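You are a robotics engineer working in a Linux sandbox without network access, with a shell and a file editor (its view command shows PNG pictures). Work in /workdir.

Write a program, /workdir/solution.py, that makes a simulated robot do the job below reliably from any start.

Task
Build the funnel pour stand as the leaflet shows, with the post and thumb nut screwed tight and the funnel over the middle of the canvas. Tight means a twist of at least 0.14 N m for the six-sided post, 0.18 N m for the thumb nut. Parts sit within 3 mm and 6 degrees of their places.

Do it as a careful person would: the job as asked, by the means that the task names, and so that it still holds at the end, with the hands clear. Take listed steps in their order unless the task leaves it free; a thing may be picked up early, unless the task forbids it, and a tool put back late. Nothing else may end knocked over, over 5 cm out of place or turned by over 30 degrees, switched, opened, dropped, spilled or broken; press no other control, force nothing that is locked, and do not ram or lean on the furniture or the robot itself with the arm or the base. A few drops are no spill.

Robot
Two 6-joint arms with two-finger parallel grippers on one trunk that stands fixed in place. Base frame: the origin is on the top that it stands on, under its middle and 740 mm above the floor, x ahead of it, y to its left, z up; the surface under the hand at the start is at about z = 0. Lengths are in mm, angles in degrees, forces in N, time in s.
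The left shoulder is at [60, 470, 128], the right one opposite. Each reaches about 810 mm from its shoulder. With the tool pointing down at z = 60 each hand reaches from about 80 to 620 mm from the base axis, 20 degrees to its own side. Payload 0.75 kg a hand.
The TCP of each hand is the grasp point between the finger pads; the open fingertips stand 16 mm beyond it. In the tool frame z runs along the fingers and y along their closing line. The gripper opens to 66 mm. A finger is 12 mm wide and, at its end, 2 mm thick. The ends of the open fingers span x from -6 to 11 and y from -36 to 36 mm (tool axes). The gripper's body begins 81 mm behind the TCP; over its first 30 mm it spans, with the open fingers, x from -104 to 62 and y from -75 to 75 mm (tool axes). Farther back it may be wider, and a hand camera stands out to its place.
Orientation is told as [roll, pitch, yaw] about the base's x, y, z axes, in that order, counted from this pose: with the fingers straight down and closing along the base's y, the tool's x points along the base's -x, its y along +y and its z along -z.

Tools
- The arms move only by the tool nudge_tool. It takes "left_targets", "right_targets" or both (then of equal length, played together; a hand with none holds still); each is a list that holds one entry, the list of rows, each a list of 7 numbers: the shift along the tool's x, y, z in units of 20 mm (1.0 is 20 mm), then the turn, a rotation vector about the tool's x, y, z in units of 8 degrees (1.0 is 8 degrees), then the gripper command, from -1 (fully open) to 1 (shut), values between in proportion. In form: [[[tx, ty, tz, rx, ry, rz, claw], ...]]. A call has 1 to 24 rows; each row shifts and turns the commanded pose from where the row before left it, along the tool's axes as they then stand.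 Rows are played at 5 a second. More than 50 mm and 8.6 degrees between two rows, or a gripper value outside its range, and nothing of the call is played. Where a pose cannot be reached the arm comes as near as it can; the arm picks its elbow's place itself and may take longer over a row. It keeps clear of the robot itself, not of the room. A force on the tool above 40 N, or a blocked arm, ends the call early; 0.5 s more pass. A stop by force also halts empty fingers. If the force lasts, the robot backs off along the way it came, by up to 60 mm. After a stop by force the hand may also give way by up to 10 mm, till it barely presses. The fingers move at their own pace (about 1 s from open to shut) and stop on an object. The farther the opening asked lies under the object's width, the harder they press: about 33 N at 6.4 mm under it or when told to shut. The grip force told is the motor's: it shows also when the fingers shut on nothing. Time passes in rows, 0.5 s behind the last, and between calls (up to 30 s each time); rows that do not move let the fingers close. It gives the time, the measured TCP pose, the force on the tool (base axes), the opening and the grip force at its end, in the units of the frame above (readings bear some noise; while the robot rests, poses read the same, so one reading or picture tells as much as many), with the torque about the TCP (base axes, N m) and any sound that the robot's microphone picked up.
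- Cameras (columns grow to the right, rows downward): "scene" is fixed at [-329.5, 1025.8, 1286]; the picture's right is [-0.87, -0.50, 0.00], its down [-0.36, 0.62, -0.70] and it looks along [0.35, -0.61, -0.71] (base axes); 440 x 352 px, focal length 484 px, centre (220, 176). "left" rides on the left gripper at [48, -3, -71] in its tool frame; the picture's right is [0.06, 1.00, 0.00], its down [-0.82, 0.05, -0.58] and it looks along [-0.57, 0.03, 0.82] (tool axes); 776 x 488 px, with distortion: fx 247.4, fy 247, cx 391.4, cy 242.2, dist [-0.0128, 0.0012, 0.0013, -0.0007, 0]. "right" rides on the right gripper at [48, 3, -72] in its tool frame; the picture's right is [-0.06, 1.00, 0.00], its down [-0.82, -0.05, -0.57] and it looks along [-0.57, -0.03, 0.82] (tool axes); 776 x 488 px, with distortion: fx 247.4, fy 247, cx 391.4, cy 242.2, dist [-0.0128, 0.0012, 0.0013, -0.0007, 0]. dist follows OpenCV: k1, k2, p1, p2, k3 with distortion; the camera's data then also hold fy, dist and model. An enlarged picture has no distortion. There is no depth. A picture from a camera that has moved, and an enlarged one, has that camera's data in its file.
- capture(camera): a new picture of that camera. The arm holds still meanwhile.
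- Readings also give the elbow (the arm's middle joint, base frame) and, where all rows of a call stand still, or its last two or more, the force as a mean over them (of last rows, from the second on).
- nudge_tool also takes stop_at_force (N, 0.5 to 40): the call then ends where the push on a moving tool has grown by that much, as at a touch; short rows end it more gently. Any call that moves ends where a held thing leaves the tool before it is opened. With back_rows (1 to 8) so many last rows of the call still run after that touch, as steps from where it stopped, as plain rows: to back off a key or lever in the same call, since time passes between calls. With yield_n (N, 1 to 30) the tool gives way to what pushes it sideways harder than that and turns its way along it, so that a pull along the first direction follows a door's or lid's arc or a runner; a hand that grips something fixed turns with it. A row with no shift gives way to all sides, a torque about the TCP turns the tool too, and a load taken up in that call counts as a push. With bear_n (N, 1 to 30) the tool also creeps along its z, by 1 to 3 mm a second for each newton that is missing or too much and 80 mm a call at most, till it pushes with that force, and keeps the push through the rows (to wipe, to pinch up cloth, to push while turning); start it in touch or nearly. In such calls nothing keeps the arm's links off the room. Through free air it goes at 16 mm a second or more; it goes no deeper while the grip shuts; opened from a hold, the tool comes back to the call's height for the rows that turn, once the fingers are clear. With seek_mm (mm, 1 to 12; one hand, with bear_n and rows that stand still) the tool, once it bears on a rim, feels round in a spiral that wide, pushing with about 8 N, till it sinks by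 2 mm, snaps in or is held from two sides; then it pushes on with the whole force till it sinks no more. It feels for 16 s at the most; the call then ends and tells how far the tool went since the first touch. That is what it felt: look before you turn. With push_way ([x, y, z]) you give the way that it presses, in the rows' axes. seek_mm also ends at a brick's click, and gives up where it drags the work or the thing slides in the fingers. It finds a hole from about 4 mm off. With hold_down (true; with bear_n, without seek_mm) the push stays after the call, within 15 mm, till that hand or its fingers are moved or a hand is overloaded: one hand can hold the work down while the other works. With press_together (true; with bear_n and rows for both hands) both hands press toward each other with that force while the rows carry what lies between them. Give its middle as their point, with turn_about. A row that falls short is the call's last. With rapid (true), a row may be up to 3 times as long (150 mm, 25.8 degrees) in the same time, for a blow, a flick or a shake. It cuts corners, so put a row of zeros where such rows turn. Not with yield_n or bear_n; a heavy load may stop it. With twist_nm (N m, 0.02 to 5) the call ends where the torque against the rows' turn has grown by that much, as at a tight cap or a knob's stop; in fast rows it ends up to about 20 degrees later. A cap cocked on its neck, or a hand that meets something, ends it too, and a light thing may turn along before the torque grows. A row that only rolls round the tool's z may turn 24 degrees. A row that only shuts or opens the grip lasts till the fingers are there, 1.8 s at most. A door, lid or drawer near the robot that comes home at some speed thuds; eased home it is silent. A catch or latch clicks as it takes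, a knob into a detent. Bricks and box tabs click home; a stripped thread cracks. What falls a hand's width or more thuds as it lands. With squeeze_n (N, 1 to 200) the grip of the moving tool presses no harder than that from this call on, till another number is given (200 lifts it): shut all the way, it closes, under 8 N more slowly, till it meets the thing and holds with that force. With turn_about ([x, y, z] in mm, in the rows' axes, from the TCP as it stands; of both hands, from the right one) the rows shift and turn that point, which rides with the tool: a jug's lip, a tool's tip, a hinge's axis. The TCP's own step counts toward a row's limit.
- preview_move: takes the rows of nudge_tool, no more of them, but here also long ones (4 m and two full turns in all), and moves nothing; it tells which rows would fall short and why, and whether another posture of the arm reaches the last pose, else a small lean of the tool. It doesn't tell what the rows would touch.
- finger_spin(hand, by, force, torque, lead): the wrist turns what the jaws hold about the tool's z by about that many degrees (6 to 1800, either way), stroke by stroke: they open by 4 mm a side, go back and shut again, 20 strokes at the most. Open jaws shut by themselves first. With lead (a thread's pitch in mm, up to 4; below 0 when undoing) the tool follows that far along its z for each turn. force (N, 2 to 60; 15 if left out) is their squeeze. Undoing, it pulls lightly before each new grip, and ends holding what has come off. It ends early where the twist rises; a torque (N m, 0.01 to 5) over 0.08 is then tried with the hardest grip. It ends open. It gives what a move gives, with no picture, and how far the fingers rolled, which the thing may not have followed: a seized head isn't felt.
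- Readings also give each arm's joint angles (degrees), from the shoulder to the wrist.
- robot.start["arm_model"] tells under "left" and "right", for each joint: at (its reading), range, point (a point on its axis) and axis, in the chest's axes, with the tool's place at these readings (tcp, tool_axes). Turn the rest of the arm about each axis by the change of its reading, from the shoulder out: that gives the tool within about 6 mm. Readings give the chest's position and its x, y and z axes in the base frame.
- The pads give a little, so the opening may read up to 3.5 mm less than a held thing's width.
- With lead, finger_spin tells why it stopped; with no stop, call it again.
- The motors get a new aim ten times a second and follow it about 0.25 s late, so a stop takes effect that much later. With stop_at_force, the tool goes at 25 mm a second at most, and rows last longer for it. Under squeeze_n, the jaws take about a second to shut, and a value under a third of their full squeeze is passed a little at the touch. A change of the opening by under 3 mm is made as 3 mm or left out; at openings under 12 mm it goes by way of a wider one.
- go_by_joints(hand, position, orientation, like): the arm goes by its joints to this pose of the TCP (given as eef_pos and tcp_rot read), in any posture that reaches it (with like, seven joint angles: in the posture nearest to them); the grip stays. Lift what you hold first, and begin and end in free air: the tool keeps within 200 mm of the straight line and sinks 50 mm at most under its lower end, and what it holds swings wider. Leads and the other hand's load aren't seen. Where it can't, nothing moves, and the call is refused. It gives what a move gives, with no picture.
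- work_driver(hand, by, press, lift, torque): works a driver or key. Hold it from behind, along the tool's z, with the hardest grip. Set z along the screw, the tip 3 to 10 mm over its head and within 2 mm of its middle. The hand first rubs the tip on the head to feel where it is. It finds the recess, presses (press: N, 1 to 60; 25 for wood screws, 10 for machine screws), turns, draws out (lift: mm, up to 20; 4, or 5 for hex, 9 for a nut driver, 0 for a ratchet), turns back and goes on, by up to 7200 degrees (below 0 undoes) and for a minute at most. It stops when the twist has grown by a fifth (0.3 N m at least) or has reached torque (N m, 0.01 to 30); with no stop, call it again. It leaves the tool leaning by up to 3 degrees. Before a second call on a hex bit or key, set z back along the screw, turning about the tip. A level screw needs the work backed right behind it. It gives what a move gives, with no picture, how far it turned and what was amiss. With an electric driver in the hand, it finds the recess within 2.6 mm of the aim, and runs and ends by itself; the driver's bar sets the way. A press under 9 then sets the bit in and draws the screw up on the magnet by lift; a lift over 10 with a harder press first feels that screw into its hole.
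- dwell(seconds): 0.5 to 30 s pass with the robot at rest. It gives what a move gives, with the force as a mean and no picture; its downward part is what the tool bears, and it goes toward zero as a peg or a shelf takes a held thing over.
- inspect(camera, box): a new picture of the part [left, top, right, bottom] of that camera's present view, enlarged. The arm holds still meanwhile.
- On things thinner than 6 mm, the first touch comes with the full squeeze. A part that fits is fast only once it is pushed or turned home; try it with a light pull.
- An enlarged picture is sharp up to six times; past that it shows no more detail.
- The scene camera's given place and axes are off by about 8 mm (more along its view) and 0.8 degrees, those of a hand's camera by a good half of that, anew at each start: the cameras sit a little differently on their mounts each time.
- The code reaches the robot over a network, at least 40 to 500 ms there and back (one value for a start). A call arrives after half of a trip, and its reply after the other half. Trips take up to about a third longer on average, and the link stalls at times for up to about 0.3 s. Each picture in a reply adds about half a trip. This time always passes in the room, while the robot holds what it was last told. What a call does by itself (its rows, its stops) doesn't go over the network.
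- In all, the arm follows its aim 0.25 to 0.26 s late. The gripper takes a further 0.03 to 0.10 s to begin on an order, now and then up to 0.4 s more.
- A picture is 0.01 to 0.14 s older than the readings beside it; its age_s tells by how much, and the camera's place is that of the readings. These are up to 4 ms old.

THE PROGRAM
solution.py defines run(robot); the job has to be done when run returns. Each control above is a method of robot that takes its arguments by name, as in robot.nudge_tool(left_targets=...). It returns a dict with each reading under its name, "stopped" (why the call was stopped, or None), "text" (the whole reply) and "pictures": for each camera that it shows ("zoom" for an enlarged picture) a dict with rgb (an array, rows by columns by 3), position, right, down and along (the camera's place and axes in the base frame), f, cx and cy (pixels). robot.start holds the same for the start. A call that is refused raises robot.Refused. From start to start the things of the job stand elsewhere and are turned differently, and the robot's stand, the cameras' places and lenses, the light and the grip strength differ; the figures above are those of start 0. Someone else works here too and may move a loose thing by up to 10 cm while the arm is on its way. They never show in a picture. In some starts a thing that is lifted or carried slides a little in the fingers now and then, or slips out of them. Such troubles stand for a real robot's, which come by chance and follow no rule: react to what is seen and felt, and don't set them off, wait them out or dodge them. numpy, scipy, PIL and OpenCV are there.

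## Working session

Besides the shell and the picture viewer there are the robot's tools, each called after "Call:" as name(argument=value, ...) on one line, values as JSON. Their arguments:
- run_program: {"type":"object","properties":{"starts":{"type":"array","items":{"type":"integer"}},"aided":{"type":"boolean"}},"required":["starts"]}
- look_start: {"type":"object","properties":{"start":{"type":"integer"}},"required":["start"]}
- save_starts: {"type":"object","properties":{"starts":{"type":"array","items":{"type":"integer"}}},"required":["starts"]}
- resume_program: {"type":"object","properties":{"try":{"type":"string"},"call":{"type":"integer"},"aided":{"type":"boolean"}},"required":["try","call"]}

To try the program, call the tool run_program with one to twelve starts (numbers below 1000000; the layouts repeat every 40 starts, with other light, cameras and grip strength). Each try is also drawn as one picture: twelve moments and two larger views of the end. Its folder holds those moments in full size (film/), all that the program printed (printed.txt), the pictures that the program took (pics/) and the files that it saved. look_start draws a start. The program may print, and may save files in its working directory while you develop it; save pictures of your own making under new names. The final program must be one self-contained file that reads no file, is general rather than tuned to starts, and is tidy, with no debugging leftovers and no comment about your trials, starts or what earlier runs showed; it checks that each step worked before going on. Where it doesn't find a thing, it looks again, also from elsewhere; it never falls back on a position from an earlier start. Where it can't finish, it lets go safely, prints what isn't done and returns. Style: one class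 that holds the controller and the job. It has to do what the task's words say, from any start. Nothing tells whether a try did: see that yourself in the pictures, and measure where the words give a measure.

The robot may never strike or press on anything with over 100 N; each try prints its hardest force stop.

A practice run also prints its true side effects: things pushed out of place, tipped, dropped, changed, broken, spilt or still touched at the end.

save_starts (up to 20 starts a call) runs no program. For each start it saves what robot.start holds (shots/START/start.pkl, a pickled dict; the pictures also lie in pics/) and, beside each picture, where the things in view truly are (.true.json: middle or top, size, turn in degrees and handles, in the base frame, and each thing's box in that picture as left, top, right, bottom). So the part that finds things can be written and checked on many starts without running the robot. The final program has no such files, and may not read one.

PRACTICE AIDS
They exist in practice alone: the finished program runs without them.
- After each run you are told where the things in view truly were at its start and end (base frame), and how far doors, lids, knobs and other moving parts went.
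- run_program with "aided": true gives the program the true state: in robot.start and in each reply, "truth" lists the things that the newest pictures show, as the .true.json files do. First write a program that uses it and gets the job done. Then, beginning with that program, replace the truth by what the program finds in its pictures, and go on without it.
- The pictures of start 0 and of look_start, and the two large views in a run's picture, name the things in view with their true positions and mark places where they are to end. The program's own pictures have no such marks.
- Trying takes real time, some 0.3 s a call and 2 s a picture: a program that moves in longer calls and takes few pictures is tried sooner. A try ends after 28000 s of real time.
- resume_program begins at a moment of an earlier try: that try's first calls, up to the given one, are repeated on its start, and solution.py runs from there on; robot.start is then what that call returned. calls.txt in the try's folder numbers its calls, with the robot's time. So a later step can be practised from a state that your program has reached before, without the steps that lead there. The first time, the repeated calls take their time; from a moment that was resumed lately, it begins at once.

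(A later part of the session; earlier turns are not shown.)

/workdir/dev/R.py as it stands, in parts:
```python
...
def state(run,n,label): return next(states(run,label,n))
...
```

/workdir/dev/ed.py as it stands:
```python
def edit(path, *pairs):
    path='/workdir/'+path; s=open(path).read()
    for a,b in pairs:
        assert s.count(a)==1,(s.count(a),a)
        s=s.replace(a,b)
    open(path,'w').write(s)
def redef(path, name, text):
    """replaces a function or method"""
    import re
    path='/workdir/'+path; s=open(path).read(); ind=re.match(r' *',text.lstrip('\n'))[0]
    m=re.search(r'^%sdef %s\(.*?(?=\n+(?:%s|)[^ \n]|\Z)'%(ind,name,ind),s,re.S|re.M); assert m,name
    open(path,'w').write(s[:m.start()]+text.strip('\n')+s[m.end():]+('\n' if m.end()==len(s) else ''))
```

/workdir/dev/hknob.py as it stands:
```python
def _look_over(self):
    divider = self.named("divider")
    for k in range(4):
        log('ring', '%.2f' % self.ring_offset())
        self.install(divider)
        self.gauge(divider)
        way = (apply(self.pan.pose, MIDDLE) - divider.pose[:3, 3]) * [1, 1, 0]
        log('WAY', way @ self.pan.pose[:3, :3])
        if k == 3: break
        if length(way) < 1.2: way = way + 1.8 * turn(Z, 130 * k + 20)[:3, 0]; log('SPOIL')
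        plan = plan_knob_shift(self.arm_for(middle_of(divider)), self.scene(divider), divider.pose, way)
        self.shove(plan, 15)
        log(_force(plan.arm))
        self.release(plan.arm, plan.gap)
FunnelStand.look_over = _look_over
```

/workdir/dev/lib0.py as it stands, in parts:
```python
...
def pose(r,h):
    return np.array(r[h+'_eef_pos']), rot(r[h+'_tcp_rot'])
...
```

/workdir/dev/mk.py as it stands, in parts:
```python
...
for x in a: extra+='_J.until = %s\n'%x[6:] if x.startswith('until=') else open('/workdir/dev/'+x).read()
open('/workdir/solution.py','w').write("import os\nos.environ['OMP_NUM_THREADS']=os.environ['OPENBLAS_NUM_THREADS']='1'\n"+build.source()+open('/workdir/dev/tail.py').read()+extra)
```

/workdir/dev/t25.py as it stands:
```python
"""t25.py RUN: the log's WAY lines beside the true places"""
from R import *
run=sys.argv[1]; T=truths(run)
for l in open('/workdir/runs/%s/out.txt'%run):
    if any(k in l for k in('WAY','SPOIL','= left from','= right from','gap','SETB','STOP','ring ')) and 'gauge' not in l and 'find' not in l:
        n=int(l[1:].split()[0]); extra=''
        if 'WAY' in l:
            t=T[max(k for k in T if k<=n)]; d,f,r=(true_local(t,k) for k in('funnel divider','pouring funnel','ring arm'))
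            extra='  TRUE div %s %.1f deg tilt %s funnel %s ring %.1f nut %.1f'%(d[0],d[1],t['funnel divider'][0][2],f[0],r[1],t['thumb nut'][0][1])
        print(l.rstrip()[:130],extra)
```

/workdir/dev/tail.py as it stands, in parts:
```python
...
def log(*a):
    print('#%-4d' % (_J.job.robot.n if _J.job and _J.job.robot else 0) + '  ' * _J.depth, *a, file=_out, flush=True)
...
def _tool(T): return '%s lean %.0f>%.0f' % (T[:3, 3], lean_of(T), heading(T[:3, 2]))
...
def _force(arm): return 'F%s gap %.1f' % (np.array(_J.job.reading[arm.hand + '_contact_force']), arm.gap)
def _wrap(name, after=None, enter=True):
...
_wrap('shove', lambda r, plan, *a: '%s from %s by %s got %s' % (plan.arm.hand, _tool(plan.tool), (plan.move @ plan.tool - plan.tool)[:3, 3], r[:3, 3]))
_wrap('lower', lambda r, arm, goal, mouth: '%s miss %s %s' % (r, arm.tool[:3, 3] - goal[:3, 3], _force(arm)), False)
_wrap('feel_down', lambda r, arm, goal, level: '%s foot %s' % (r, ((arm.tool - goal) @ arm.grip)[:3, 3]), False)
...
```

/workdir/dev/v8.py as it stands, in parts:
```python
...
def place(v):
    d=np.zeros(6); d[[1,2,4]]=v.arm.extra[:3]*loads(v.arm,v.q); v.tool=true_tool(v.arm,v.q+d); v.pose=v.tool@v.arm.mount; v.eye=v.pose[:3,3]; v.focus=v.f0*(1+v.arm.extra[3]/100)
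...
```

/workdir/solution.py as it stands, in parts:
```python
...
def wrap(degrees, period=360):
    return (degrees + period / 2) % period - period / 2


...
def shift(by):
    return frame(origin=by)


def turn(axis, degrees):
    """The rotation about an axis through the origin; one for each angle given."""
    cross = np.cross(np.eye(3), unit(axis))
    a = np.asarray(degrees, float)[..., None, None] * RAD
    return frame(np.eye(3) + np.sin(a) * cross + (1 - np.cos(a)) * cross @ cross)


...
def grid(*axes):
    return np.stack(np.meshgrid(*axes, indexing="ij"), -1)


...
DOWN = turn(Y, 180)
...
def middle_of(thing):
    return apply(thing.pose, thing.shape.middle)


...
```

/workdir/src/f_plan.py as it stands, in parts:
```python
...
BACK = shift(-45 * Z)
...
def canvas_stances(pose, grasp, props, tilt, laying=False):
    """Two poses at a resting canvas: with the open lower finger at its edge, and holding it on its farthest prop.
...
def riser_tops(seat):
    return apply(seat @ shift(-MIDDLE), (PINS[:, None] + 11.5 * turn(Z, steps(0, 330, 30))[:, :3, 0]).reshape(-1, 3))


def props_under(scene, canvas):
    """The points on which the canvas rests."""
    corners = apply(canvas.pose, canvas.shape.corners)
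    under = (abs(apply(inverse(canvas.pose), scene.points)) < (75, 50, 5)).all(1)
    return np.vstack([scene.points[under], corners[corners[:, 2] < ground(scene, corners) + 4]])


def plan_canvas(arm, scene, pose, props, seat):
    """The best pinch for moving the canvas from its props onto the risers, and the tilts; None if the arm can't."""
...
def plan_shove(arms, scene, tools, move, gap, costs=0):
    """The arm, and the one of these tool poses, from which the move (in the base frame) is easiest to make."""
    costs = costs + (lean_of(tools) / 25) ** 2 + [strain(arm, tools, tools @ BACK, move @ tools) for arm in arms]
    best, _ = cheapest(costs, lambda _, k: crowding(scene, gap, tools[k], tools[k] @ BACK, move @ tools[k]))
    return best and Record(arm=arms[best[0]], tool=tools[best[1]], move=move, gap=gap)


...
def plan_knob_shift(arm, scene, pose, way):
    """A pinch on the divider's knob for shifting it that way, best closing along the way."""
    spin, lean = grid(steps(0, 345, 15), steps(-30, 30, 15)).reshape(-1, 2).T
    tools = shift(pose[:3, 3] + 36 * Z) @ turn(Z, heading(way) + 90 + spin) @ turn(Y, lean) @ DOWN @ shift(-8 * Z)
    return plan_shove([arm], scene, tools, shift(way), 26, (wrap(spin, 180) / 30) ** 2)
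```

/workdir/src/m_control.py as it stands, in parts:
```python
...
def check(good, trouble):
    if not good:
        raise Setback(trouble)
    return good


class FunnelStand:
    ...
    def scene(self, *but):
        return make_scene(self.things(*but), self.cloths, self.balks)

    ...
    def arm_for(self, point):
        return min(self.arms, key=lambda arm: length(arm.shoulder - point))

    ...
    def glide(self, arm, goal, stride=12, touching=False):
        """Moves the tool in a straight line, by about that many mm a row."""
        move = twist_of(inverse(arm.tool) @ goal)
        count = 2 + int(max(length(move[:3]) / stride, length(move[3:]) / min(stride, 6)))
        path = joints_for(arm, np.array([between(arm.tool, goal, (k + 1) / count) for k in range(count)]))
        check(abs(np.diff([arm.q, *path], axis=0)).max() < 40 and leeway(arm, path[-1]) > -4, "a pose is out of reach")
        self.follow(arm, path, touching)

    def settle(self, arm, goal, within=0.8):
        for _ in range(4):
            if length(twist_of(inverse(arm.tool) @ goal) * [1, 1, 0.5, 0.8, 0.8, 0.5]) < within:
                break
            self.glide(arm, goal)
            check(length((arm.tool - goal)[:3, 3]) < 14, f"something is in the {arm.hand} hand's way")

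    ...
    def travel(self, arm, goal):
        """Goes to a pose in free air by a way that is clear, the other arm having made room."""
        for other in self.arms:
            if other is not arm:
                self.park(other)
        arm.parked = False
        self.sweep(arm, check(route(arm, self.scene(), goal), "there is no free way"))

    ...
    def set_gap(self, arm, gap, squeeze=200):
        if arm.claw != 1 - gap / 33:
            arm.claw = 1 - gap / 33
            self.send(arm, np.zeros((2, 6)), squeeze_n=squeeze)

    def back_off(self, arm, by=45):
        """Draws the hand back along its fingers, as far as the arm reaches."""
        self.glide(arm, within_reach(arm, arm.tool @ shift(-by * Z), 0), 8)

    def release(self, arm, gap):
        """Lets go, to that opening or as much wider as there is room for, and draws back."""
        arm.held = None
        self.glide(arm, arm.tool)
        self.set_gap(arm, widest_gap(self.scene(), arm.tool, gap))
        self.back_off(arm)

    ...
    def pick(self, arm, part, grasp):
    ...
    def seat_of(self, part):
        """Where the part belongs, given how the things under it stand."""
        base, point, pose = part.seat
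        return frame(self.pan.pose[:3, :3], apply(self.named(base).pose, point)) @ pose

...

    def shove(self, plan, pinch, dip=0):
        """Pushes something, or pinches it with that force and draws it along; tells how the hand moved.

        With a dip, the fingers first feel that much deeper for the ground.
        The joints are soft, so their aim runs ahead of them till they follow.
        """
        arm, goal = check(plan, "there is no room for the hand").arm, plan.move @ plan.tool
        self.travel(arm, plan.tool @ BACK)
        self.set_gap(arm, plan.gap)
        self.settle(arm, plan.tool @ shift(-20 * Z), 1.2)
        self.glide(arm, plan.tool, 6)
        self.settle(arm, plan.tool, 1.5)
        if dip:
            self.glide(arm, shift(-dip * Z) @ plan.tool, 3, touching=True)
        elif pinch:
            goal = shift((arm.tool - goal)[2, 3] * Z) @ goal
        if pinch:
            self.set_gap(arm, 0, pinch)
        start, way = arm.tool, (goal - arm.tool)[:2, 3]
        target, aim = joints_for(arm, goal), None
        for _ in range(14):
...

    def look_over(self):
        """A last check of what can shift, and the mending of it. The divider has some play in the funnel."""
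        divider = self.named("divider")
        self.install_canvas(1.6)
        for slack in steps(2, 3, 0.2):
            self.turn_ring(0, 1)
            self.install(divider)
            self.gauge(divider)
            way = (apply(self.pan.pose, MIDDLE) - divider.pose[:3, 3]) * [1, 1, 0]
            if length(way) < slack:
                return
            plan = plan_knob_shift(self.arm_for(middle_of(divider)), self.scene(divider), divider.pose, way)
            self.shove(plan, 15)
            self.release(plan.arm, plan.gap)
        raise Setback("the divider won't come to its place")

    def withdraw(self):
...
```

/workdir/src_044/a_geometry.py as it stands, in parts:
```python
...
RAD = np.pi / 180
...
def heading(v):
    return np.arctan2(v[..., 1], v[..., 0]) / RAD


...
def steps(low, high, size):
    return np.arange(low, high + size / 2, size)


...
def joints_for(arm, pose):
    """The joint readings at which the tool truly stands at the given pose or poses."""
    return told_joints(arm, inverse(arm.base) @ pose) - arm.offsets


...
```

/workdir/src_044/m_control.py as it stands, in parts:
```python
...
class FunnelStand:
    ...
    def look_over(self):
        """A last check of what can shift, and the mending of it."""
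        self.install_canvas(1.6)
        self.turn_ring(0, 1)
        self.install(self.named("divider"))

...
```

View /workdir/pics/a.png

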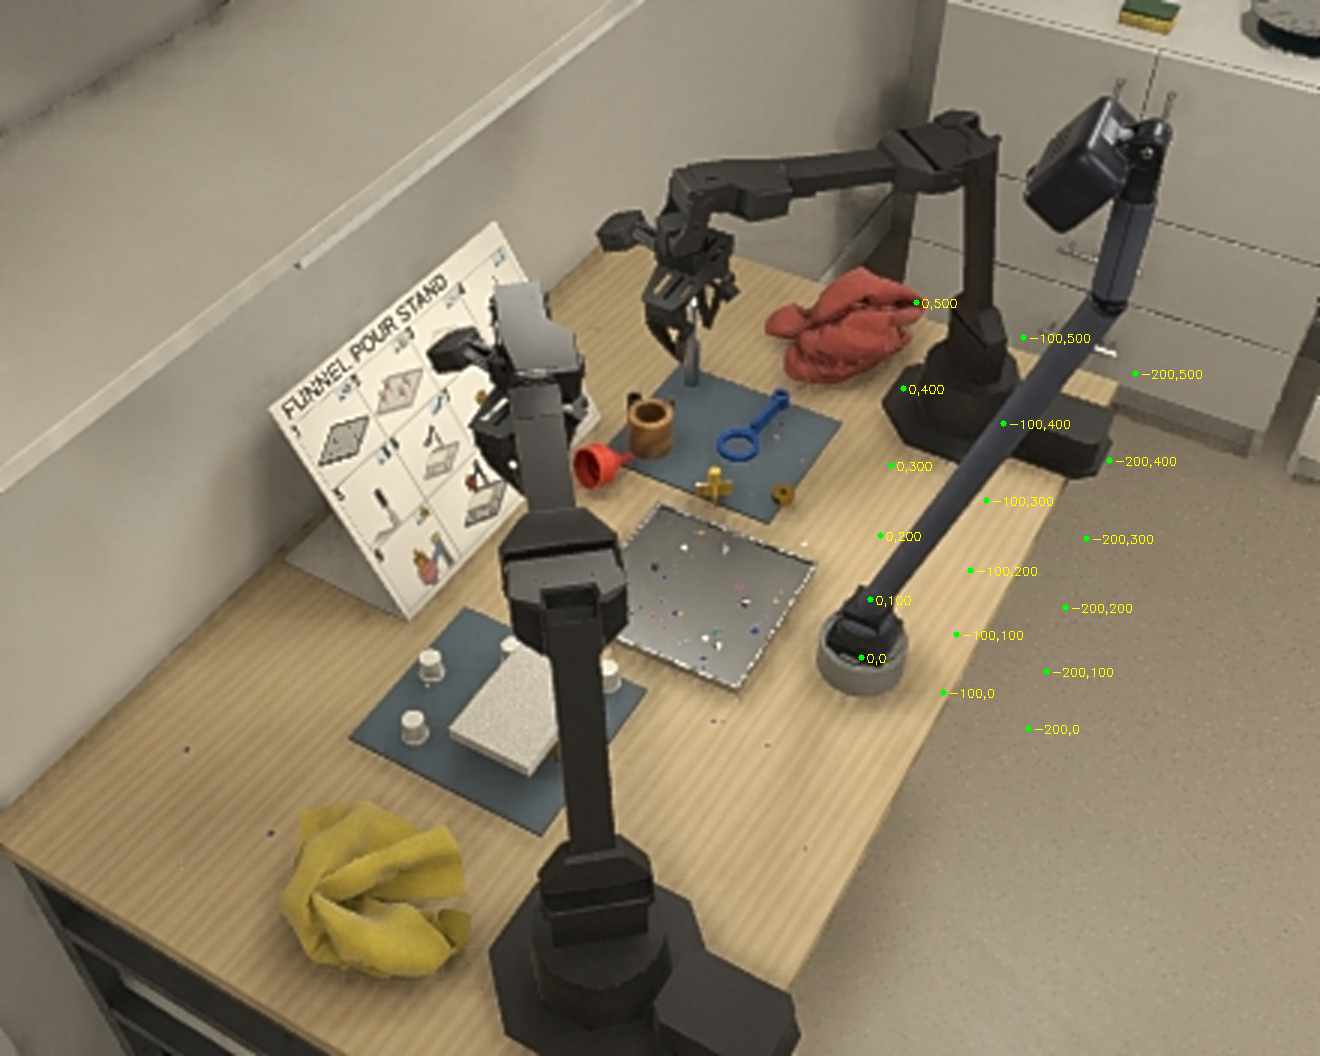

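```bash
cd /workdir/dev; python3 - <<'E'
from ed import *
redef('src/a_geometry.py','leeway','''
def pole_distance(arm, q):
    """How near the forearm comes to the axis of the trunk's pole, which leans back."""
    waist, upper, fore = RAD * np.array([q[..., 0], q[..., 1] + arm.crank, q[..., 1] + q[..., 2]])[..., None]
    out, up = (arm.links[0] * f(upper) + arm.links[1] * steps(0.6, 1, 0.1) * f(fore) for f in (np.sin, np.cos))
    x, y, z = arm.shoulder
    return np.hypot(0.95 * (x + out * np.cos(waist)) + 0.31 * (z + up - 90), y + out * np.sin(waist)).min(-1)


def leeway(arm, q):
    """Degrees left before a joint's limit, the stretched elbow, the straight wrist or the trunk's pole."""
    bend = np.minimum(q[..., 2], q[..., 2] + arm.offsets[2]) - arm.crank
    ends = np.minimum(q - arm.limits[:, 0], arm.limits[:, 1] - q).min(-1)
    pole = np.minimum(pole_distance(arm, q), pole_distance(arm, q + arm.offsets))
    return np.minimum.reduce([ends, bend - 15, q[..., 4] - 10, (pole - 80) / 1.5])
''')
E
grep -n leeway ../src/*.py
cat > t28.py <<'E'
"""canvas plans at the first move_canvas of each run"""
from R import *
import glob,os,sys,time
sol.log=lambda *a:None
for run in sorted(map(os.path.basename,sum((glob.glob('/workdir/runs/'+g) for g in sys.argv[1:]),[]))):
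    try: J,((c,),k)=state(run,0,'move_canvas')
    except StopIteration: continue
    old=[l for l in open('/workdir/runs/%s/out.txt'%run) if 'plan_canvas' in l][0].split('plan_canvas')[1].strip()
    props=props_under(J.scene(c),c); r=plan_canvas(J.left,J.scene(c),c.pose,props,J.seat_of(c))
    d=None
    if r:
        u,h=canvas_stances(r.place[0],r.grasp,riser_tops(J.seat_of(c)),r.place[1],True); q=joints_for(J.left,np.array([u,u@BACK,h])); d=pole_distance(J.left,q).min()
    print(run,'pan %s %.0f'%(J.pan.pose[:2,3],heading(J.pan.pose[:3,0])),'old',old[:5],'new',r and '%.1f pick %s t%d place %s t%d pole %.0f'%(r.cost,sol._tool(r.pick[0]@r.grasp),r.pick[1],sol._tool(r.place[0]@r.grasp),r.place[1],d),flush=True)
E
python3 t28.py '046*' '043*' '042*' '041*' '039*' '035*'
```

```text
../src/a_geometry.py:222:def leeway(arm, q):
../src/f_plan.py:82:    spare = np.where(np.ptp(joints, axis=0).max(-1) < 90, leeway(arm, joints).min(0), -1)
../src/m_control.py:130:        check(abs(np.diff([arm.q, *path], axis=0)).max() < 40 and leeway(arm, path[-1]) > -4, "a pose is out of reach")
035_start54 pan [195.7 -13.4] -98 old 5.2 p new 5.2 pick [333.4 211.   50.4] lean 90>77 t30 place [177.3  52.9  47.3] lean 90>-108 t25 pole 324
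035_start55 pan [219.3   6.5] -109 old 5.1 p new 5.1 pick [274.8 213.3  49.2] lean 90>80 t30 place [214.6  75.   46.7] lean 90>-119 t25 pole 374
035_start56 pan [274.3   8.4] 99 old 5.6 p new 5.6 pick [277.3 214.2  49.5] lean 90>80 t30 place [286.8  74.3  46.6] lean 90>-91 t25 pole 375
035_start57 pan [200.  -23.1] -97 old 8.5 p new 8.4 pick [294.9 158.2  49.7] lean 90>74 t35 place [178.5  43.6  47.4] lean 90>-117 t25 pole 329
035_start59 pan [222.8  25.2] -176 old 6.1 p new 6.1 pick [329.5 268.2  48.9] lean 90>101 t35 place [284.2  52.   47. ] lean 90>-166 t25 pole 407
035_start60 pan [186.8 -17.2] -95 old 5.9 p new 5.9 pick [285.1 207.6  49.3] lean 90>70 t25 place [163.2  49.   47.1] lean 90>-115 t25 pole 313
035_start61 pan [204.2 -22.8] -100 old 6.6 p new 6.6 pick [283.8 154.3  49.5] lean 90>70 t30 place [185.9  45.2  45.8] lean 90>-120 t25 pole 333
035_start62 pan [209.6 -22.6] -102 old 5.9 p new 8.5 pick [295.  156.   50.2] lean 90>74 t35 place [195.   45.8  48. ] lean 90>-122 t25 pole 343
039_start68 pan [265.6 -43.5] 96 old 5.1 p new 4.0 pick [324.7 254.2  49.4] lean 90>-75 t25 place [286.2  22.   45.8] lean 90>-74 t25 pole 308
039_start69 pan [195.2 -29.7] 4 old 15.4  new 15.4 pick [274.5 211.7  49.5] lean 90>114 t35 place [260.8 -53.6  45.6] lean 90>-156 t30 pole 362
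039_start70 pan [185.8  24.5] -88 old 3.9 p new 3.9 pick [324.4 261.9  50.7] lean 90>80 t25 place [155.6  86.4  46.5] lean 90>-98 t25 pole 309
039_start71 pan [193.  -12.3] -95 old 5.3 p new 5.3 pick [277.9 217.3  49.4] lean 90>80 t30 place [171.7  52.9  47.3] lean 90>-105 t25 pole 306
039_start72 pan [263.8 -12.7] 176 old 9.6 p new 8.3 pick [281.6 160.5  49.5] lean 90>70 t35 place [201.8  12.7  45.3] lean 90>-24 t30 pole 102
039_start73 pan [221.6 -16.7] -109 old 5.4 p new 5.4 pick [329.1 289.9  49.5] lean 90>-70 t25 place [222.9  50.3  46.9] lean 90>-89 t25 pole 309
041_start72 pan [264.4 -11.5] 175 old 8.2 p new 8.2 pick [281.8 160.6  48.9] lean 90>70 t35 place [202.7  14.7  45.6] lean 90>-25 t30 pole 107
041_start74 pan [205.8 -17.3] -96 old 5.2 p new 5.2 pick [324.7 213.4  50.2] lean 90>80 t30 place [185.3  48.4  48. ] lean 90>-106 t25 pole 312
041_start75 pan [182.5  -4. ] -90 old 5.0 p new 5.0 pick [274.8 215.   49.4] lean 90>81 t30 place [155.4  59.3  46.1] lean 90>-100 t25 pole 290
041_start77 pan [215.8 -19.9] -105 old 4.7 p new 4.9 pick [313.4 293.3  49.6] lean 90>-77 t25 place [209.5  47.1  47.6] lean 90>-95 t25 pole 310
041_start78 pan [271.5  14.4] 97 old 5.0 p new 5.0 pick [290.4 216.2  49.6] lean 90>80 t30 place [286.6  80.   45.7] lean 90>-93 t25 pole 391
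041_start88 pan [269.4 -21.1] 179 old 11.8  new 11.8 pick [279.9 157.6  49.5] lean 90>62 t30 place [205.2  -1.2  45.6] lean 90>-31 t30 pole 129
042_start105 pan [197.1 -18.6] -93 old 3.9 p new 3.9 pick [327.5 237.4  49.5] lean 90>74 t25 place [172.7  45.8  46.5] lean 90>-103 t25 pole 300
042_start118 pan [271.3  14.7] 97 old 5.0 p new 5.0 pick [290.  216.5  49.5] lean 90>79 t30 place [286.3  80.1  46.7] lean 90>-93 t25 pole 391
042_start119 pan [207.5 -17.7] -96 old 6.4 p new 6.4 pick [288.3 206.4  48.6] lean 90>69 t30 place [185.3  49.   46.5] lean 90>-116 t25 pole 331
042_start81 pan [192.7 -10.9] -98 old 5.0 p new 5.0 pick [324.1 213.8  49.1] lean 90>80 t30 place [174.4  55.5  47.1] lean 90>-108 t25 pole 311
042_start82 pan [192.2 -16.3] -95 old 5.5 p new 5.5 pick [278.3 211.3  49.2] lean 90>80 t30 place [171.   49.1  47.2] lean 90>-105 t25 pole 309
043_start116 pan [264.9   9.1] 99 old 4.9 p new 4.9 pick [280.6 221.3  49.7] lean 90>76 t30 place [277.7  75.1  45.9] lean 90>-91 t25 pole 369
043_start120 pan [205.9   5.5] -179 old 9.0 p new 9.0 pick [265.6 203.9  49.3] lean 90>100 t35 place [268.8  29.6  45.9] lean 90>-169 t30 pole 389
043_start123 pan [190.1 -10.9] -96 old 4.8 p new 4.8 pick [299.4 214.5  49.6] lean 90>79 t30 place [169.8  55.   45.5] lean 90>-106 t25 pole 309
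043_start138 pan [205.4 -22.6] 17 old 8.7 p new 8.7 pick [273.  215.7  49.8] lean 90>100 t35 place [273.5 -29.5  46.1] lean 90>-153 t25 pole 396
043_start144 pan [183.   22.7] -84 old 3.7 p new 3.7 pick [325.5 265.6  50.3] lean 90>81 t20 place [149.2  82.8  46.9] lean 90>-94 t25 pole 307
043_start145 pan [196.4 -16.4] -92 old 3.9 p new 3.9 pick [327.1 237.4  49.1] lean 90>74 t25 place [171.8  47.8  46.4] lean 90>-102 t25 pole 301
046_start201 pan [195.1 -12.1] -98 old 5.1 p new 5.1 pick [324.3 212.9  50.1] lean 90>80 t30 place [176.8  54.   47.4] lean 90>-108 t25 pole 312
046_start207 pan [193.7 -60.6] -105 old 6.5 p new 6.5 pick [278.4 239.   49.4] lean 90>-80 t35 place [187.3   6.4  46.6] lean 90>-95 t25 pole 273
046_start210 pan [181.   26.2] -83 old 3.9 p new 3.9 pick [323.  260.7  49.7] lean 90>80 t25 place [146.5  86.   46.1] lean 90>-93 t25 pole 296
046_start219 pan [212.8  23.2] -177 old 6.1 p new 6.1 pick [329.3 268.1  50.4] lean 90>101 t35 place [274.9  48.8  46.5] lean 90>-167 t25 pole 399
046_start226 pan [214.1 -57.6] 17 old 11.1  new 20.0 pick [237.3 241.6  49.1] lean 90>-7 t35 place [246.2 -33.8  46.8] lean 90>-83 t25 pole 261
046_start241 pan [200.5 -19.3] -91 old 5.1 p new 5.1 pick [324.1 213.3  50.3] lean 90>80 t30 place [174.8  44.6  47.5] lean 90>-101 t25 pole 295
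```

```bash
cd /workdir/dev; python3 - <<'E'
from ed import *
redef('src/f_plan.py','plan_knob_shift','''
def plan_knob_pinch(arm, scene, pose, way):
    """A stance at the divider's knob from which the closing fingers shift it by that way."""
    spin, lean = grid(steps(0, 345, 15), steps(-30, 30, 15)).reshape(-1, 2).T
    tools = shift(pose[:3, 3] + way + 36 * Z) @ turn(Z, heading(way) + 90 + spin) @ turn(Y, lean) @ DOWN @ shift(-8 * Z)
    return plan_shove([arm], scene, tools, np.eye(4), 30, (wrap(spin, 180) / 15) ** 2)
''')
edit('src/m_control.py',('''            plan = plan_knob_shift(self.arm_for(middle_of(divider)), self.scene(divider), divider.pose, way)
            self.shove(plan, 15)
            self.release(plan.arm, plan.gap)
''','''            self.shift_divider(divider, way)
'''),('''    def look_over(self):''','''    def shift_divider(self, divider, way):
        """Shifts the divider within its play in the funnel, by closing the fingers where its knob belongs."""
        plan = plan_knob_pinch(self.arm_for(middle_of(divider)), self.scene(divider), divider.pose, way)
        self.take_stance(plan, 0.6)
        self.set_gap(plan.arm, 0, 15)
        self.set_gap(plan.arm, plan.gap)
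        self.back_off(plan.arm)

    def look_over(self):'''),
('"""A last check of what can shift, and the mending of it. The divider has some play in the funnel."""','"""A last check of what can shift, and the mending of it."""'),
('''    def shove(self, plan, pinch, dip=0):''','''    def take_stance(self, plan, within):
        arm = check(plan, "there is no room for the hand").arm
        self.travel(arm, plan.tool @ BACK)
        self.set_gap(arm, plan.gap)
        self.settle(arm, plan.tool @ shift(-20 * Z), 1.2)
        self.glide(arm, plan.tool, 6)
        self.settle(arm, plan.tool, within)

    def shove(self, plan, pinch, dip=0):'''),
('''        arm, goal = check(plan, "there is no room for the hand").arm, plan.move @ plan.tool
        self.travel(arm, plan.tool @ BACK)
        self.set_gap(arm, plan.gap)
        self.settle(arm, plan.tool @ shift(-20 * Z), 1.2)
        self.glide(arm, plan.tool, 6)
        self.settle(arm, plan.tool, 1.5)
''','''        self.take_stance(plan, 1.5)
        arm, goal = plan.arm, plan.move @ plan.tool
'''))
edit('dev/hknob.py',('''        plan = plan_knob_shift(self.arm_for(middle_of(divider)), self.scene(divider), divider.pose, way)
        self.shove(plan, 15)
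        log(_force(plan.arm))
        self.release(plan.arm, plan.gap)
''','''        self.shift_divider(divider, way)
'''),('< 1.2','< 1.5'),('1.8 *','2.2 *'))
edit('dev/tail.py',("_wrap('lower',","_wrap('take_stance', lambda r, plan, w: w < 1 and '%s at %s miss %s' % (plan.arm.hand, _tool(plan.tool), (plan.arm.tool - plan.tool)[:3, 3]), False)\n_wrap('lower',"))
edit('dev/t25.py',("'= left from','= right from'","'take_stance'"))
E
python3 mk.py hknob.py; python3 -c "import ast;ast.parse(open('/workdir/solution.py').read())"; awk 'length>120' ../src/*.py
```

```text
(no output)
```

Call:
run_program(starts=[226,258,269,272,248,207], aided=true)

```text
start 226: the program ran to its end; ended at 1629 s after 925 calls; force stops 0; side effects: none; picture: runs/047_start226/film.png
truly, at the start (base frame, mm): drip pan middle [319.0, -51.0, 11.0], turned 8.0 degrees; canvas riser middle [401.0, 302.0, 21.0], turned 93.0 degrees; canvas riser middle [358.0, 147.0, 21.0], turned 59.0 degrees; canvas riser middle [401.0, 205.0, 21.0], turned -85.0 degrees; canvas riser middle [411.0, 129.0, 21.0], turned 93.0 degrees; small canvas middle [276.0, 208.0, 49.0], turned -87.0 degrees; spacer sleeve middle [402.0, -337.0, 31.0], turned 92.0 degrees; ring arm middle [283.0, -362.0, 16.0], turned -88.0 degrees; pouring funnel middle [384.0, -253.0, 49.0], turned 92.0 degrees; funnel divider middle [299.0, -256.0, 28.0], turned 112.0 degrees; six-sided post middle [404.0, -392.0, 82.0], turned 92.0 degrees; thumb nut middle [195.0, -253.0, 14.0], turned 166.0 degrees; funnel board middle [312.0, -315.0, 31.0], turned -88.0 degrees; riser board middle [316.0, 210.0, 21.0], turned -87.0 degrees; funnel stand leaflet middle [576.0, -36.0, 133.0], turned -88.0 degrees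; red painting t-shirt middle [256.0, -579.0, 35.0], its own corners (two of the hem, then the upper outer ends) [[197.0, -603.0, 1.0], [247.0, -556.0, 1.0], [362.0, -589.0, 1.0], [281.0, -618.0, 1.0]], the middle of its top edge [272.0, -600.0, 77.0], 17% lying open
truly, at the end (base frame, mm): drip pan middle [196.0, -59.0, 11.0], turned 14.0 degrees; canvas riser middle [135.0, -63.0, 23.0], turned -109.0 degrees; canvas riser middle [270.0, -104.0, 23.0], turned 166.0 degrees; canvas riser middle [153.0, -134.0, 23.0], turned -67.0 degrees; small canvas middle [203.0, -84.0, 46.0], turned -166.0 degrees; spacer sleeve middle [177.0, 18.0, 101.0], turned 33.0 degrees; ring arm middle [192.0, -40.0, 136.0], turned 15.0 degrees; pouring funnel middle [203.0, -83.0, 121.0], turned -128.0 degrees; funnel divider middle [204.0, -83.0, 159.0], turned -77.0 degrees; six-sided post middle [177.0, 19.0, 84.0], turned -76.0 degrees; thumb nut middle [177.0, 19.0, 154.0], turned -169.0 degrees; funnel board middle [309.0, -316.0, 31.0], turned -89.0 degrees; yellow towel middle [285.0, 486.0, 22.0], its own corners [[229.0, 531.0, 1.0], [191.0, 446.0, 28.0], [217.0, 419.0, 1.0], [424.0, 424.0, 3.0]], 28% lying open; riser board middle [314.0, 213.0, 21.0], turned -87.0 degrees; red painting t-shirt middle [256.0, -579.0, 35.0], its own corners (two of the hem, then the upper outer ends) [[197.0, -603.0, 1.0], [247.0, -556.0, 1.0], [362.0, -589.0, 1.0], [281.0, -618.0, 1.0]], the middle of its top edge [272.0, -600.0, 77.0], 17% lying open
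The stand is built.

start 258: the program ran to its end; ended at 1713 s after 938 calls; force stops 0; side effects: none; picture: runs/047_start258/film.png
truly, at the start (base frame, mm): drip pan middle [230.0, 9.0, 11.0], turned 13.0 degrees; canvas riser middle [405.0, 362.0, 21.0], turned 90.0 degrees; canvas riser middle [206.0, 189.0, 21.0], turned -36.0 degrees; canvas riser middle [379.0, 262.0, 21.0], turned 55.0 degrees; canvas riser middle [396.0, 193.0, 21.0], turned 63.0 degrees; small canvas middle [275.0, 275.0, 49.0], turned -90.0 degrees; spacer sleeve middle [466.0, -284.0, 25.0], turned 35.0 degrees; ring arm middle [275.0, -322.0, 16.0], turned -54.0 degrees; pouring funnel middle [386.0, -110.0, 20.0], turned 33.0 degrees; funnel divider middle [305.0, -195.0, 28.0], turned 110.0 degrees; six-sided post middle [405.0, -335.0, 82.0], turned 90.0 degrees; thumb nut middle [184.0, -217.0, 11.0], turned -115.0 degrees; funnel board middle [315.0, -255.0, 31.0], turned -90.0 degrees; funnel stand leaflet middle [591.0, 7.0, 133.0], turned -88.0 degrees; riser board middle [315.0, 275.0, 21.0], turned -90.0 degrees; red painting t-shirt middle [256.0, -529.0, 35.0], its own corners (two of the hem, then the upper outer ends) [[196.0, -553.0, 1.0], [247.0, -506.0, 1.0], [362.0, -540.0, 1.0], [280.0, -568.0, 1.0]], the middle of its top edge [272.0, -550.0, 77.0], 17% lying open
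truly, at the end (base frame, mm): drip pan middle [197.0, -28.0, 11.0], turned 12.0 degrees; canvas riser middle [136.0, -29.0, 23.0], turned 96.0 degrees; canvas riser middle [269.0, -75.0, 23.0], turned -141.0 degrees; canvas riser middle [152.0, -101.0, 23.0], turned -41.0 degrees; small canvas middle [203.0, -52.0, 46.0], turned 13.0 degrees; spacer sleeve middle [180.0, 51.0, 101.0], turned -164.0 degrees; ring arm middle [193.0, -8.0, 136.0], turned 12.0 degrees; pouring funnel middle [204.0, -52.0, 121.0], turned -137.0 degrees; funnel divider middle [204.0, -53.0, 159.0], turned 13.0 degrees; six-sided post middle [180.0, 50.0, 84.0], turned -77.0 degrees; thumb nut middle [180.0, 50.0, 154.0], turned 67.0 degrees; riser board middle [316.0, 272.0, 21.0], turned -89.0 degrees; red painting t-shirt middle [256.0, -529.0, 35.0], its own corners (two of the hem, then the upper outer ends) [[196.0, -553.0, 1.0], [247.0, -506.0, 1.0], [362.0, -540.0, 1.0], [280.0, -568.0, 1.0]], the middle of its top edge [272.0, -550.0, 77.0], 17% lying open; funnel board middle [313.0, -255.0, 31.0], turned -91.0 degrees; yellow towel middle [285.0, 536.0, 22.0], its own corners [[229.0, 580.0, 1.0], [191.0, 496.0, 28.0], [217.0, 469.0, 1.0], [425.0, 474.0, 3.0]], 28% lying open
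The stand is built.

start 269: the program ran to its end; ended at 1657 s after 1006 calls; force stops 0; side effects: none; picture: runs/047_start269/film.png
truly, at the start (base frame, mm): drip pan middle [335.0, -1.0, 11.0], turned -8.0 degrees; canvas riser middle [379.0, 374.0, 21.0], turned -16.0 degrees; canvas riser middle [201.0, 234.0, 21.0], turned 57.0 degrees; canvas riser middle [404.0, 260.0, 21.0], turned 94.0 degrees; canvas riser middle [372.0, 197.0, 21.0], turned -13.0 degrees; small canvas middle [273.0, 279.0, 49.0], turned -86.0 degrees; spacer sleeve middle [464.0, -166.0, 14.0], turned 85.0 degrees; ring arm middle [285.0, -300.0, 16.0], turned -90.0 degrees; pouring funnel middle [390.0, -195.0, 49.0], turned 90.0 degrees; funnel divider middle [299.0, -175.0, 28.0], turned -100.0 degrees; six-sided post middle [405.0, -335.0, 82.0], turned 90.0 degrees; thumb nut middle [229.0, -223.0, 14.0], turned 118.0 degrees; funnel board middle [315.0, -255.0, 31.0], turned -90.0 degrees; riser board middle [312.0, 282.0, 21.0], turned -86.0 degrees; funnel stand leaflet middle [584.0, -31.0, 133.0], turned -90.0 degrees; red painting t-shirt middle [256.0, -529.0, 35.0], its own corners (two of the hem, then the upper outer ends) [[197.0, -553.0, 1.0], [247.0, -506.0, 1.0], [362.0, -539.0, 1.0], [281.0, -568.0, 1.0]], the middle of its top edge [272.0, -550.0, 77.0], 17% lying open
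truly, at the end (base frame, mm): drip pan middle [185.0, -26.0, 11.0], turned 10.0 degrees; canvas riser middle [125.0, -25.0, 23.0], turned 151.0 degrees; canvas riser middle [255.0, -75.0, 23.0], turned -13.0 degrees; canvas riser middle [243.0, -4.0, 23.0], turned 168.0 degrees; canvas riser middle [138.0, -96.0, 23.0], turned 66.0 degrees; small canvas middle [191.0, -50.0, 46.0], turned 10.0 degrees; spacer sleeve middle [171.0, 53.0, 101.0], turned -11.0 degrees; ring arm middle [184.0, -6.0, 136.0], turned 12.0 degrees; pouring funnel middle [192.0, -50.0, 121.0], turned -13.0 degrees; funnel divider middle [191.0, -51.0, 159.0], turned -78.0 degrees; six-sided post middle [171.0, 53.0, 84.0], turned -78.0 degrees; thumb nut middle [171.0, 53.0, 154.0], turned 127.0 degrees; riser board middle [314.0, 279.0, 21.0], turned -85.0 degrees; red painting t-shirt middle [256.0, -529.0, 35.0], its own corners (two of the hem, then the upper outer ends) [[197.0, -553.0, 1.0], [247.0, -506.0, 1.0], [362.0, -539.0, 1.0], [281.0, -568.0, 1.0]], the middle of its top edge [272.0, -550.0, 77.0], 17% lying open; funnel board middle [313.0, -256.0, 31.0], turned -90.0 degrees; yellow towel middle [285.0, 536.0, 22.0], its own corners [[229.0, 581.0, 1.0], [191.0, 496.0, 28.0], [217.0, 469.0, 1.0], [424.0, 474.0, 3.0]], 28% lying open
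The stand is built.

start 272: the program ran to its end; ended at 1954 s after 1024 calls; force stops 0; side effects: none; picture: runs/047_start272/film.png
truly, at the start (base frame, mm): drip pan middle [296.0, -38.0, 11.0], turned 171.0 degrees; canvas riser middle [206.0, 138.0, 21.0], turned 105.0 degrees; canvas riser middle [381.0, 267.0, 21.0], turned -125.0 degrees; canvas riser middle [347.0, 141.0, 21.0], turned 75.0 degrees; canvas riser middle [405.0, 138.0, 21.0], turned 90.0 degrees; small canvas middle [275.0, 225.0, 49.0], turned -90.0 degrees; spacer sleeve middle [210.0, -203.0, 31.0], turned -78.0 degrees; ring arm middle [285.0, -350.0, 16.0], turned -90.0 degrees; pouring funnel middle [390.0, -245.0, 49.0], turned 90.0 degrees; funnel divider middle [247.0, -261.0, 28.0], turned -150.0 degrees; six-sided post middle [405.0, -385.0, 82.0], turned 90.0 degrees; thumb nut middle [153.0, -313.0, 8.0], turned -108.0 degrees; funnel board middle [315.0, -305.0, 31.0], turned -90.0 degrees; riser board middle [315.0, 225.0, 21.0], turned -90.0 degrees; funnel stand leaflet middle [584.0, -25.0, 133.0], turned -89.0 degrees; red painting t-shirt middle [256.0, -579.0, 35.0], its own corners (two of the hem, then the upper outer ends) [[197.0, -603.0, 1.0], [247.0, -556.0, 1.0], [362.0, -589.0, 1.0], [281.0, -618.0, 1.0]], the middle of its top edge [272.0, -600.0, 77.0], 17% lying open
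truly, at the end (base frame, mm): drip pan middle [269.0, -19.0, 11.0], turned 174.0 degrees; canvas riser middle [216.0, 47.0, 23.0], turned 1.0 degrees; canvas riser middle [328.0, -37.0, 23.0], turned 166.0 degrees; canvas riser middle [209.0, -24.0, 23.0], turned -33.0 degrees; small canvas middle [272.0, 5.0, 46.0], turned 174.0 degrees; spacer sleeve middle [262.0, -99.0, 101.0], turned 168.0 degrees; ring arm middle [267.0, -39.0, 136.0], turned 175.0 degrees; pouring funnel middle [271.0, 6.0, 121.0], turned 25.0 degrees; funnel divider middle [272.0, 5.0, 158.0], turned -96.0 degrees; six-sided post middle [262.0, -99.0, 84.0], turned -96.0 degrees; thumb nut middle [262.0, -99.0, 154.0], turned 21.0 degrees; funnel board middle [311.0, -306.0, 31.0], turned -91.0 degrees; yellow towel middle [285.0, 486.0, 22.0], its own corners [[229.0, 531.0, 1.0], [191.0, 446.0, 28.0], [217.0, 419.0, 1.0], [424.0, 424.0, 3.0]], 28% lying open; riser board middle [315.0, 224.0, 21.0], turned -90.0 degrees; red painting t-shirt middle [256.0, -579.0, 35.0], its own corners (two of the hem, then the upper outer ends) [[197.0, -603.0, 1.0], [247.0, -556.0, 1.0], [362.0, -589.0, 1.0], [281.0, -618.0, 1.0]], the middle of its top edge [272.0, -600.0, 77.0], 17% lying open
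Setback: the ring arm has moved
The stand is built.

start 248: the program ran to its end; ended at 1311 s after 714 calls; force stops 0; side effects: none; picture: runs/047_start248/film.png
truly, at the start (base frame, mm): drip pan middle [350.0, -27.0, 11.0], turned 177.0 degrees; canvas riser middle [393.0, 316.0, 21.0], turned 93.0 degrees; canvas riser middle [396.0, 258.0, 21.0], turned 93.0 degrees; canvas riser middle [403.0, 164.0, 21.0], turned 40.0 degrees; canvas riser middle [338.0, 122.0, 21.0], turned -16.0 degrees; small canvas middle [268.0, 222.0, 49.0], turned -87.0 degrees; spacer sleeve middle [479.0, -260.0, 9.0], turned 95.0 degrees; ring arm middle [340.0, -384.0, 16.0], turned -2.0 degrees; pouring funnel middle [332.0, -229.0, 43.0], turned 169.0 degrees; funnel divider middle [246.0, -220.0, 28.0], turned -110.0 degrees; six-sided post middle [405.0, -385.0, 82.0], turned 90.0 degrees; thumb nut middle [151.0, -273.0, 8.0], turned -81.0 degrees; funnel stand leaflet middle [595.0, -27.0, 133.0], turned -89.0 degrees; riser board middle [308.0, 224.0, 21.0], turned -87.0 degrees; funnel board middle [315.0, -305.0, 31.0], turned -90.0 degrees; red painting t-shirt middle [256.0, -579.0, 35.0], its own corners (two of the hem, then the upper outer ends) [[197.0, -603.0, 1.0], [247.0, -556.0, 1.0], [362.0, -589.0, 1.0], [281.0, -618.0, 1.0]], the middle of its top edge [272.0, -600.0, 77.0], 17% lying open
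truly, at the end (base frame, mm): drip pan middle [271.0, -17.0, 11.0], turned -178.0 degrees; canvas riser middle [330.0, 46.0, 23.0], turned -164.0 degrees; canvas riser middle [212.0, -30.0, 23.0], turned -62.0 degrees; canvas riser middle [332.0, -26.0, 23.0], turned -129.0 degrees; canvas riser middle [210.0, 42.0, 23.0], turned -34.0 degrees; small canvas middle [271.0, 8.0, 46.0], turned -178.0 degrees; spacer sleeve middle [273.0, -97.0, 101.0], turned 9.0 degrees; ring arm middle [271.0, -36.0, 133.0], turned -178.0 degrees; pouring funnel middle [331.0, -229.0, 43.0], turned 168.0 degrees; funnel divider middle [245.0, -219.0, 28.0], turned -111.0 degrees; six-sided post middle [273.0, -97.0, 84.0], turned 152.0 degrees; thumb nut middle [144.0, -313.0, 8.0], turned 82.0 degrees; funnel board middle [313.0, -305.0, 31.0], turned -91.0 degrees; yellow towel middle [285.0, 486.0, 22.0], its own corners [[229.0, 531.0, 1.0], [191.0, 446.0, 28.0], [217.0, 419.0, 1.0], [424.0, 424.0, 3.0]], 28% lying open; riser board middle [308.0, 224.0, 21.0], turned -87.0 degrees; funnel stand leaflet middle [595.0, -27.0, 133.0], turned -89.0 degrees
Setback: the right hand lost its hold
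Setback: the nut can't be grasped
Setback: the nut can't be grasped
Setback: the nut can't be grasped
Setback: the nut can't be grasped
halted in step 11

start 207: the program ran to its end; ended at 1825 s after 985 calls; force stops 0; side effects: none; picture: runs/047_start207/film.png
truly, at the start (base frame, mm): drip pan middle [336.0, -84.0, 11.0], turned -95.0 degrees; canvas riser middle [263.0, 83.0, 21.0], turned 102.0 degrees; canvas riser middle [381.0, 76.0, 21.0], turned -110.0 degrees; canvas riser middle [378.0, 293.0, 19.0], turned 14.0 degrees; canvas riser middle [359.0, 129.0, 21.0], turned 86.0 degrees; small canvas middle [275.0, 175.0, 49.0], turned -90.0 degrees; spacer sleeve middle [322.0, -299.0, 31.0], turned 153.0 degrees; ring arm middle [313.0, -421.0, 16.0], turned -153.0 degrees; pouring funnel middle [451.0, -319.0, 22.0], turned -154.0 degrees; funnel divider middle [248.0, -293.0, 28.0], turned -20.0 degrees; six-sided post middle [405.0, -435.0, 82.0], turned 90.0 degrees; thumb nut middle [142.0, -313.0, 8.0], turned 80.0 degrees; riser board middle [315.0, 175.0, 21.0], turned -90.0 degrees; funnel stand leaflet middle [585.0, -90.0, 133.0], turned -90.0 degrees; funnel board middle [315.0, -355.0, 31.0], turned -90.0 degrees
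truly, at the end (base frame, mm): drip pan middle [204.0, -57.0, 11.0], turned -95.0 degrees; canvas riser middle [138.0, -113.0, 23.0], turned -60.0 degrees; canvas riser middle [220.0, 1.0, 23.0], turned -113.0 degrees; canvas riser middle [209.0, -119.0, 23.0], turned -171.0 degrees; canvas riser middle [149.0, 7.0, 23.0], turned 8.0 degrees; small canvas middle [179.0, -56.0, 46.0], turned -96.0 degrees; spacer sleeve middle [284.0, -65.0, 101.0], turned 47.0 degrees; ring arm middle [224.0, -58.0, 136.0], turned -96.0 degrees; pouring funnel middle [179.0, -54.0, 121.0], turned -141.0 degrees; funnel divider middle [179.0, -55.0, 158.0], turned -95.0 degrees; six-sided post middle [284.0, -64.0, 84.0], turned -80.0 degrees; thumb nut middle [284.0, -64.0, 154.0], turned -155.0 degrees; yellow towel middle [285.0, 436.0, 22.0], its own corners [[229.0, 480.0, 1.0], [191.0, 396.0, 28.0], [217.0, 369.0, 1.0], [425.0, 374.0, 3.0]], 28% lying open; funnel board middle [313.0, -355.0, 31.0], turned -90.0 degrees; riser board middle [315.0, 175.0, 21.0], turned -90.0 degrees; red painting t-shirt middle [256.0, -629.0, 35.0], its own corners (two of the hem, then the upper outer ends) [[196.0, -653.0, 1.0], [247.0, -606.0, 1.0], [362.0, -640.0, 1.0], [280.0, -668.0, 1.0]], the middle of its top edge [272.0, -650.0, 77.0], 17% lying open
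The stand is built.
```

```bash
cd /workdir; cp solution_044.py solution.py; cd dev; grep -n -A75 "STEP 11" ../runs/047_start248/out.txt | head -90 | cut -c1-170
```

```text
170:#611  STEP 11
171-#611  install nut
172-#619    find nut [ 148.  -271.5    0.5] t1 h48 0.77/0.96 
173-#619    on_seat False [ 126.4  171.2 -145.5] 
174-#619    plan_move right 0.0 pick [ 147.9 -271.4   19.5] lean 0>151 place [271.8 -98.5 173.1] lean 0>48  
175-#624    confirm [ 147.6 -271.4    1. ] t0 h121 0.80 
176-#628    take_hold nut in tool [ 0.2  0.7 18.7] h-150 F[ 0. -1.  5.] gap 28.9 
177-#629    insert right nut
178-#630      STOP stopped in row 6 (right hand): the held thing left the tool; the commanded pose is now the
179-#630      SETBACK the right hand lost its hold
180-#630  recover
181-#637    track_pan True [269.9 -16.4   0.2] t0 h-179 0.73/0.66 
182-#642    track_pan True [271.2 -16.9  -0.1] t0 h-179 0.67/0.86 
183-#642    gauge canvas [-0.3  0.6  0.4 -0.1] 0.77 
184-#651    find nut [ 139.5 -311.4   15.8] t178 h175 0.68/0.91 
185-#651    place_pan 30.0
186-#651      plan_pan_place [271.2 -16.9  -0.1] t0 h-179 
187-#651    install_canvas 1.2
188-#656      track_pan True [271.2 -16.9  -0.4] t0 h-179 0.68/0.85 
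189-#656      gauge canvas [-0.2  0.6  0.4 -0.1] 0.78 
190:#656  STEP 11
191-#656  install nut
192-#665    find nut [ 139.6 -311.1   15.8] t178 h146 0.70/0.97 
193-#665    on_seat False [ 135.2  211.6 -131.1] 
194-#665    plan_move NONE (13s)
195-#665    SETBACK the nut can't be grasped
196-#665  recover
197-#671    track_pan True [271.6 -15.5  -0.1] t1 h-179 0.65/0.65 
198-#671    place_pan 30.0
199-#671      plan_pan_place [271.6 -15.5  -0.1] t1 h-179 
200:#671  STEP 11
201-#671  install nut
202-#680    find nut [ 139.9 -311.7   16. ] t179 h99 0.71/0.97 
203-#680    on_seat False [ 134.8  213.6 -128.1] 
204-#680    plan_move NONE (13s)
205-#680    SETBACK the nut can't be grasped
206-#680  recover
207-#686    track_pan True [269.7 -16.4  -0.1] t0 h-179 0.72/0.67 
208-#686    place_pan 30.0
209-#686      plan_pan_place [269.7 -16.4  -0.1] t0 h-179 
210:#686  STEP 11
211-#686  install nut
212-#694    find nut [ 139.4 -311.8   15.7] t178 h-12 0.65/0.95 
213-#694    on_seat False [ 135.   212.2 -131.4] 
214-#694    plan_move NONE (12s)
215-#694    SETBACK the nut can't be grasped
216-#694  recover
217-#700    track_pan True [269.9 -16.5   0.1] t0 h-179 0.72/0.66 
218-#700    place_pan 30.0
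219-#700      plan_pan_place [269.9 -16.5   0.1] t0 h-179 
220:#700  STEP 11
221-#700  install nut
222-#708    find nut [ 139.3 -310.9   16.4] t179 h-67 0.71/0.97 
223-#708    on_seat False [ 135.2  211.4 -131.1] 
224-#708    plan_move NONE (13s)
225-#708    SETBACK the nut can't be grasped
226-#708  recover
227-#714    track_pan True [272.  -13.   -0.9] t1 h-179 0.61/0.65 
228-#714    place_pan 30.0
229-#714      plan_pan_place [272.  -13.   -0.9] t1 h-179 
230-#714  HALT
231-#714  END t=1310 cpu=189 mem=331
```

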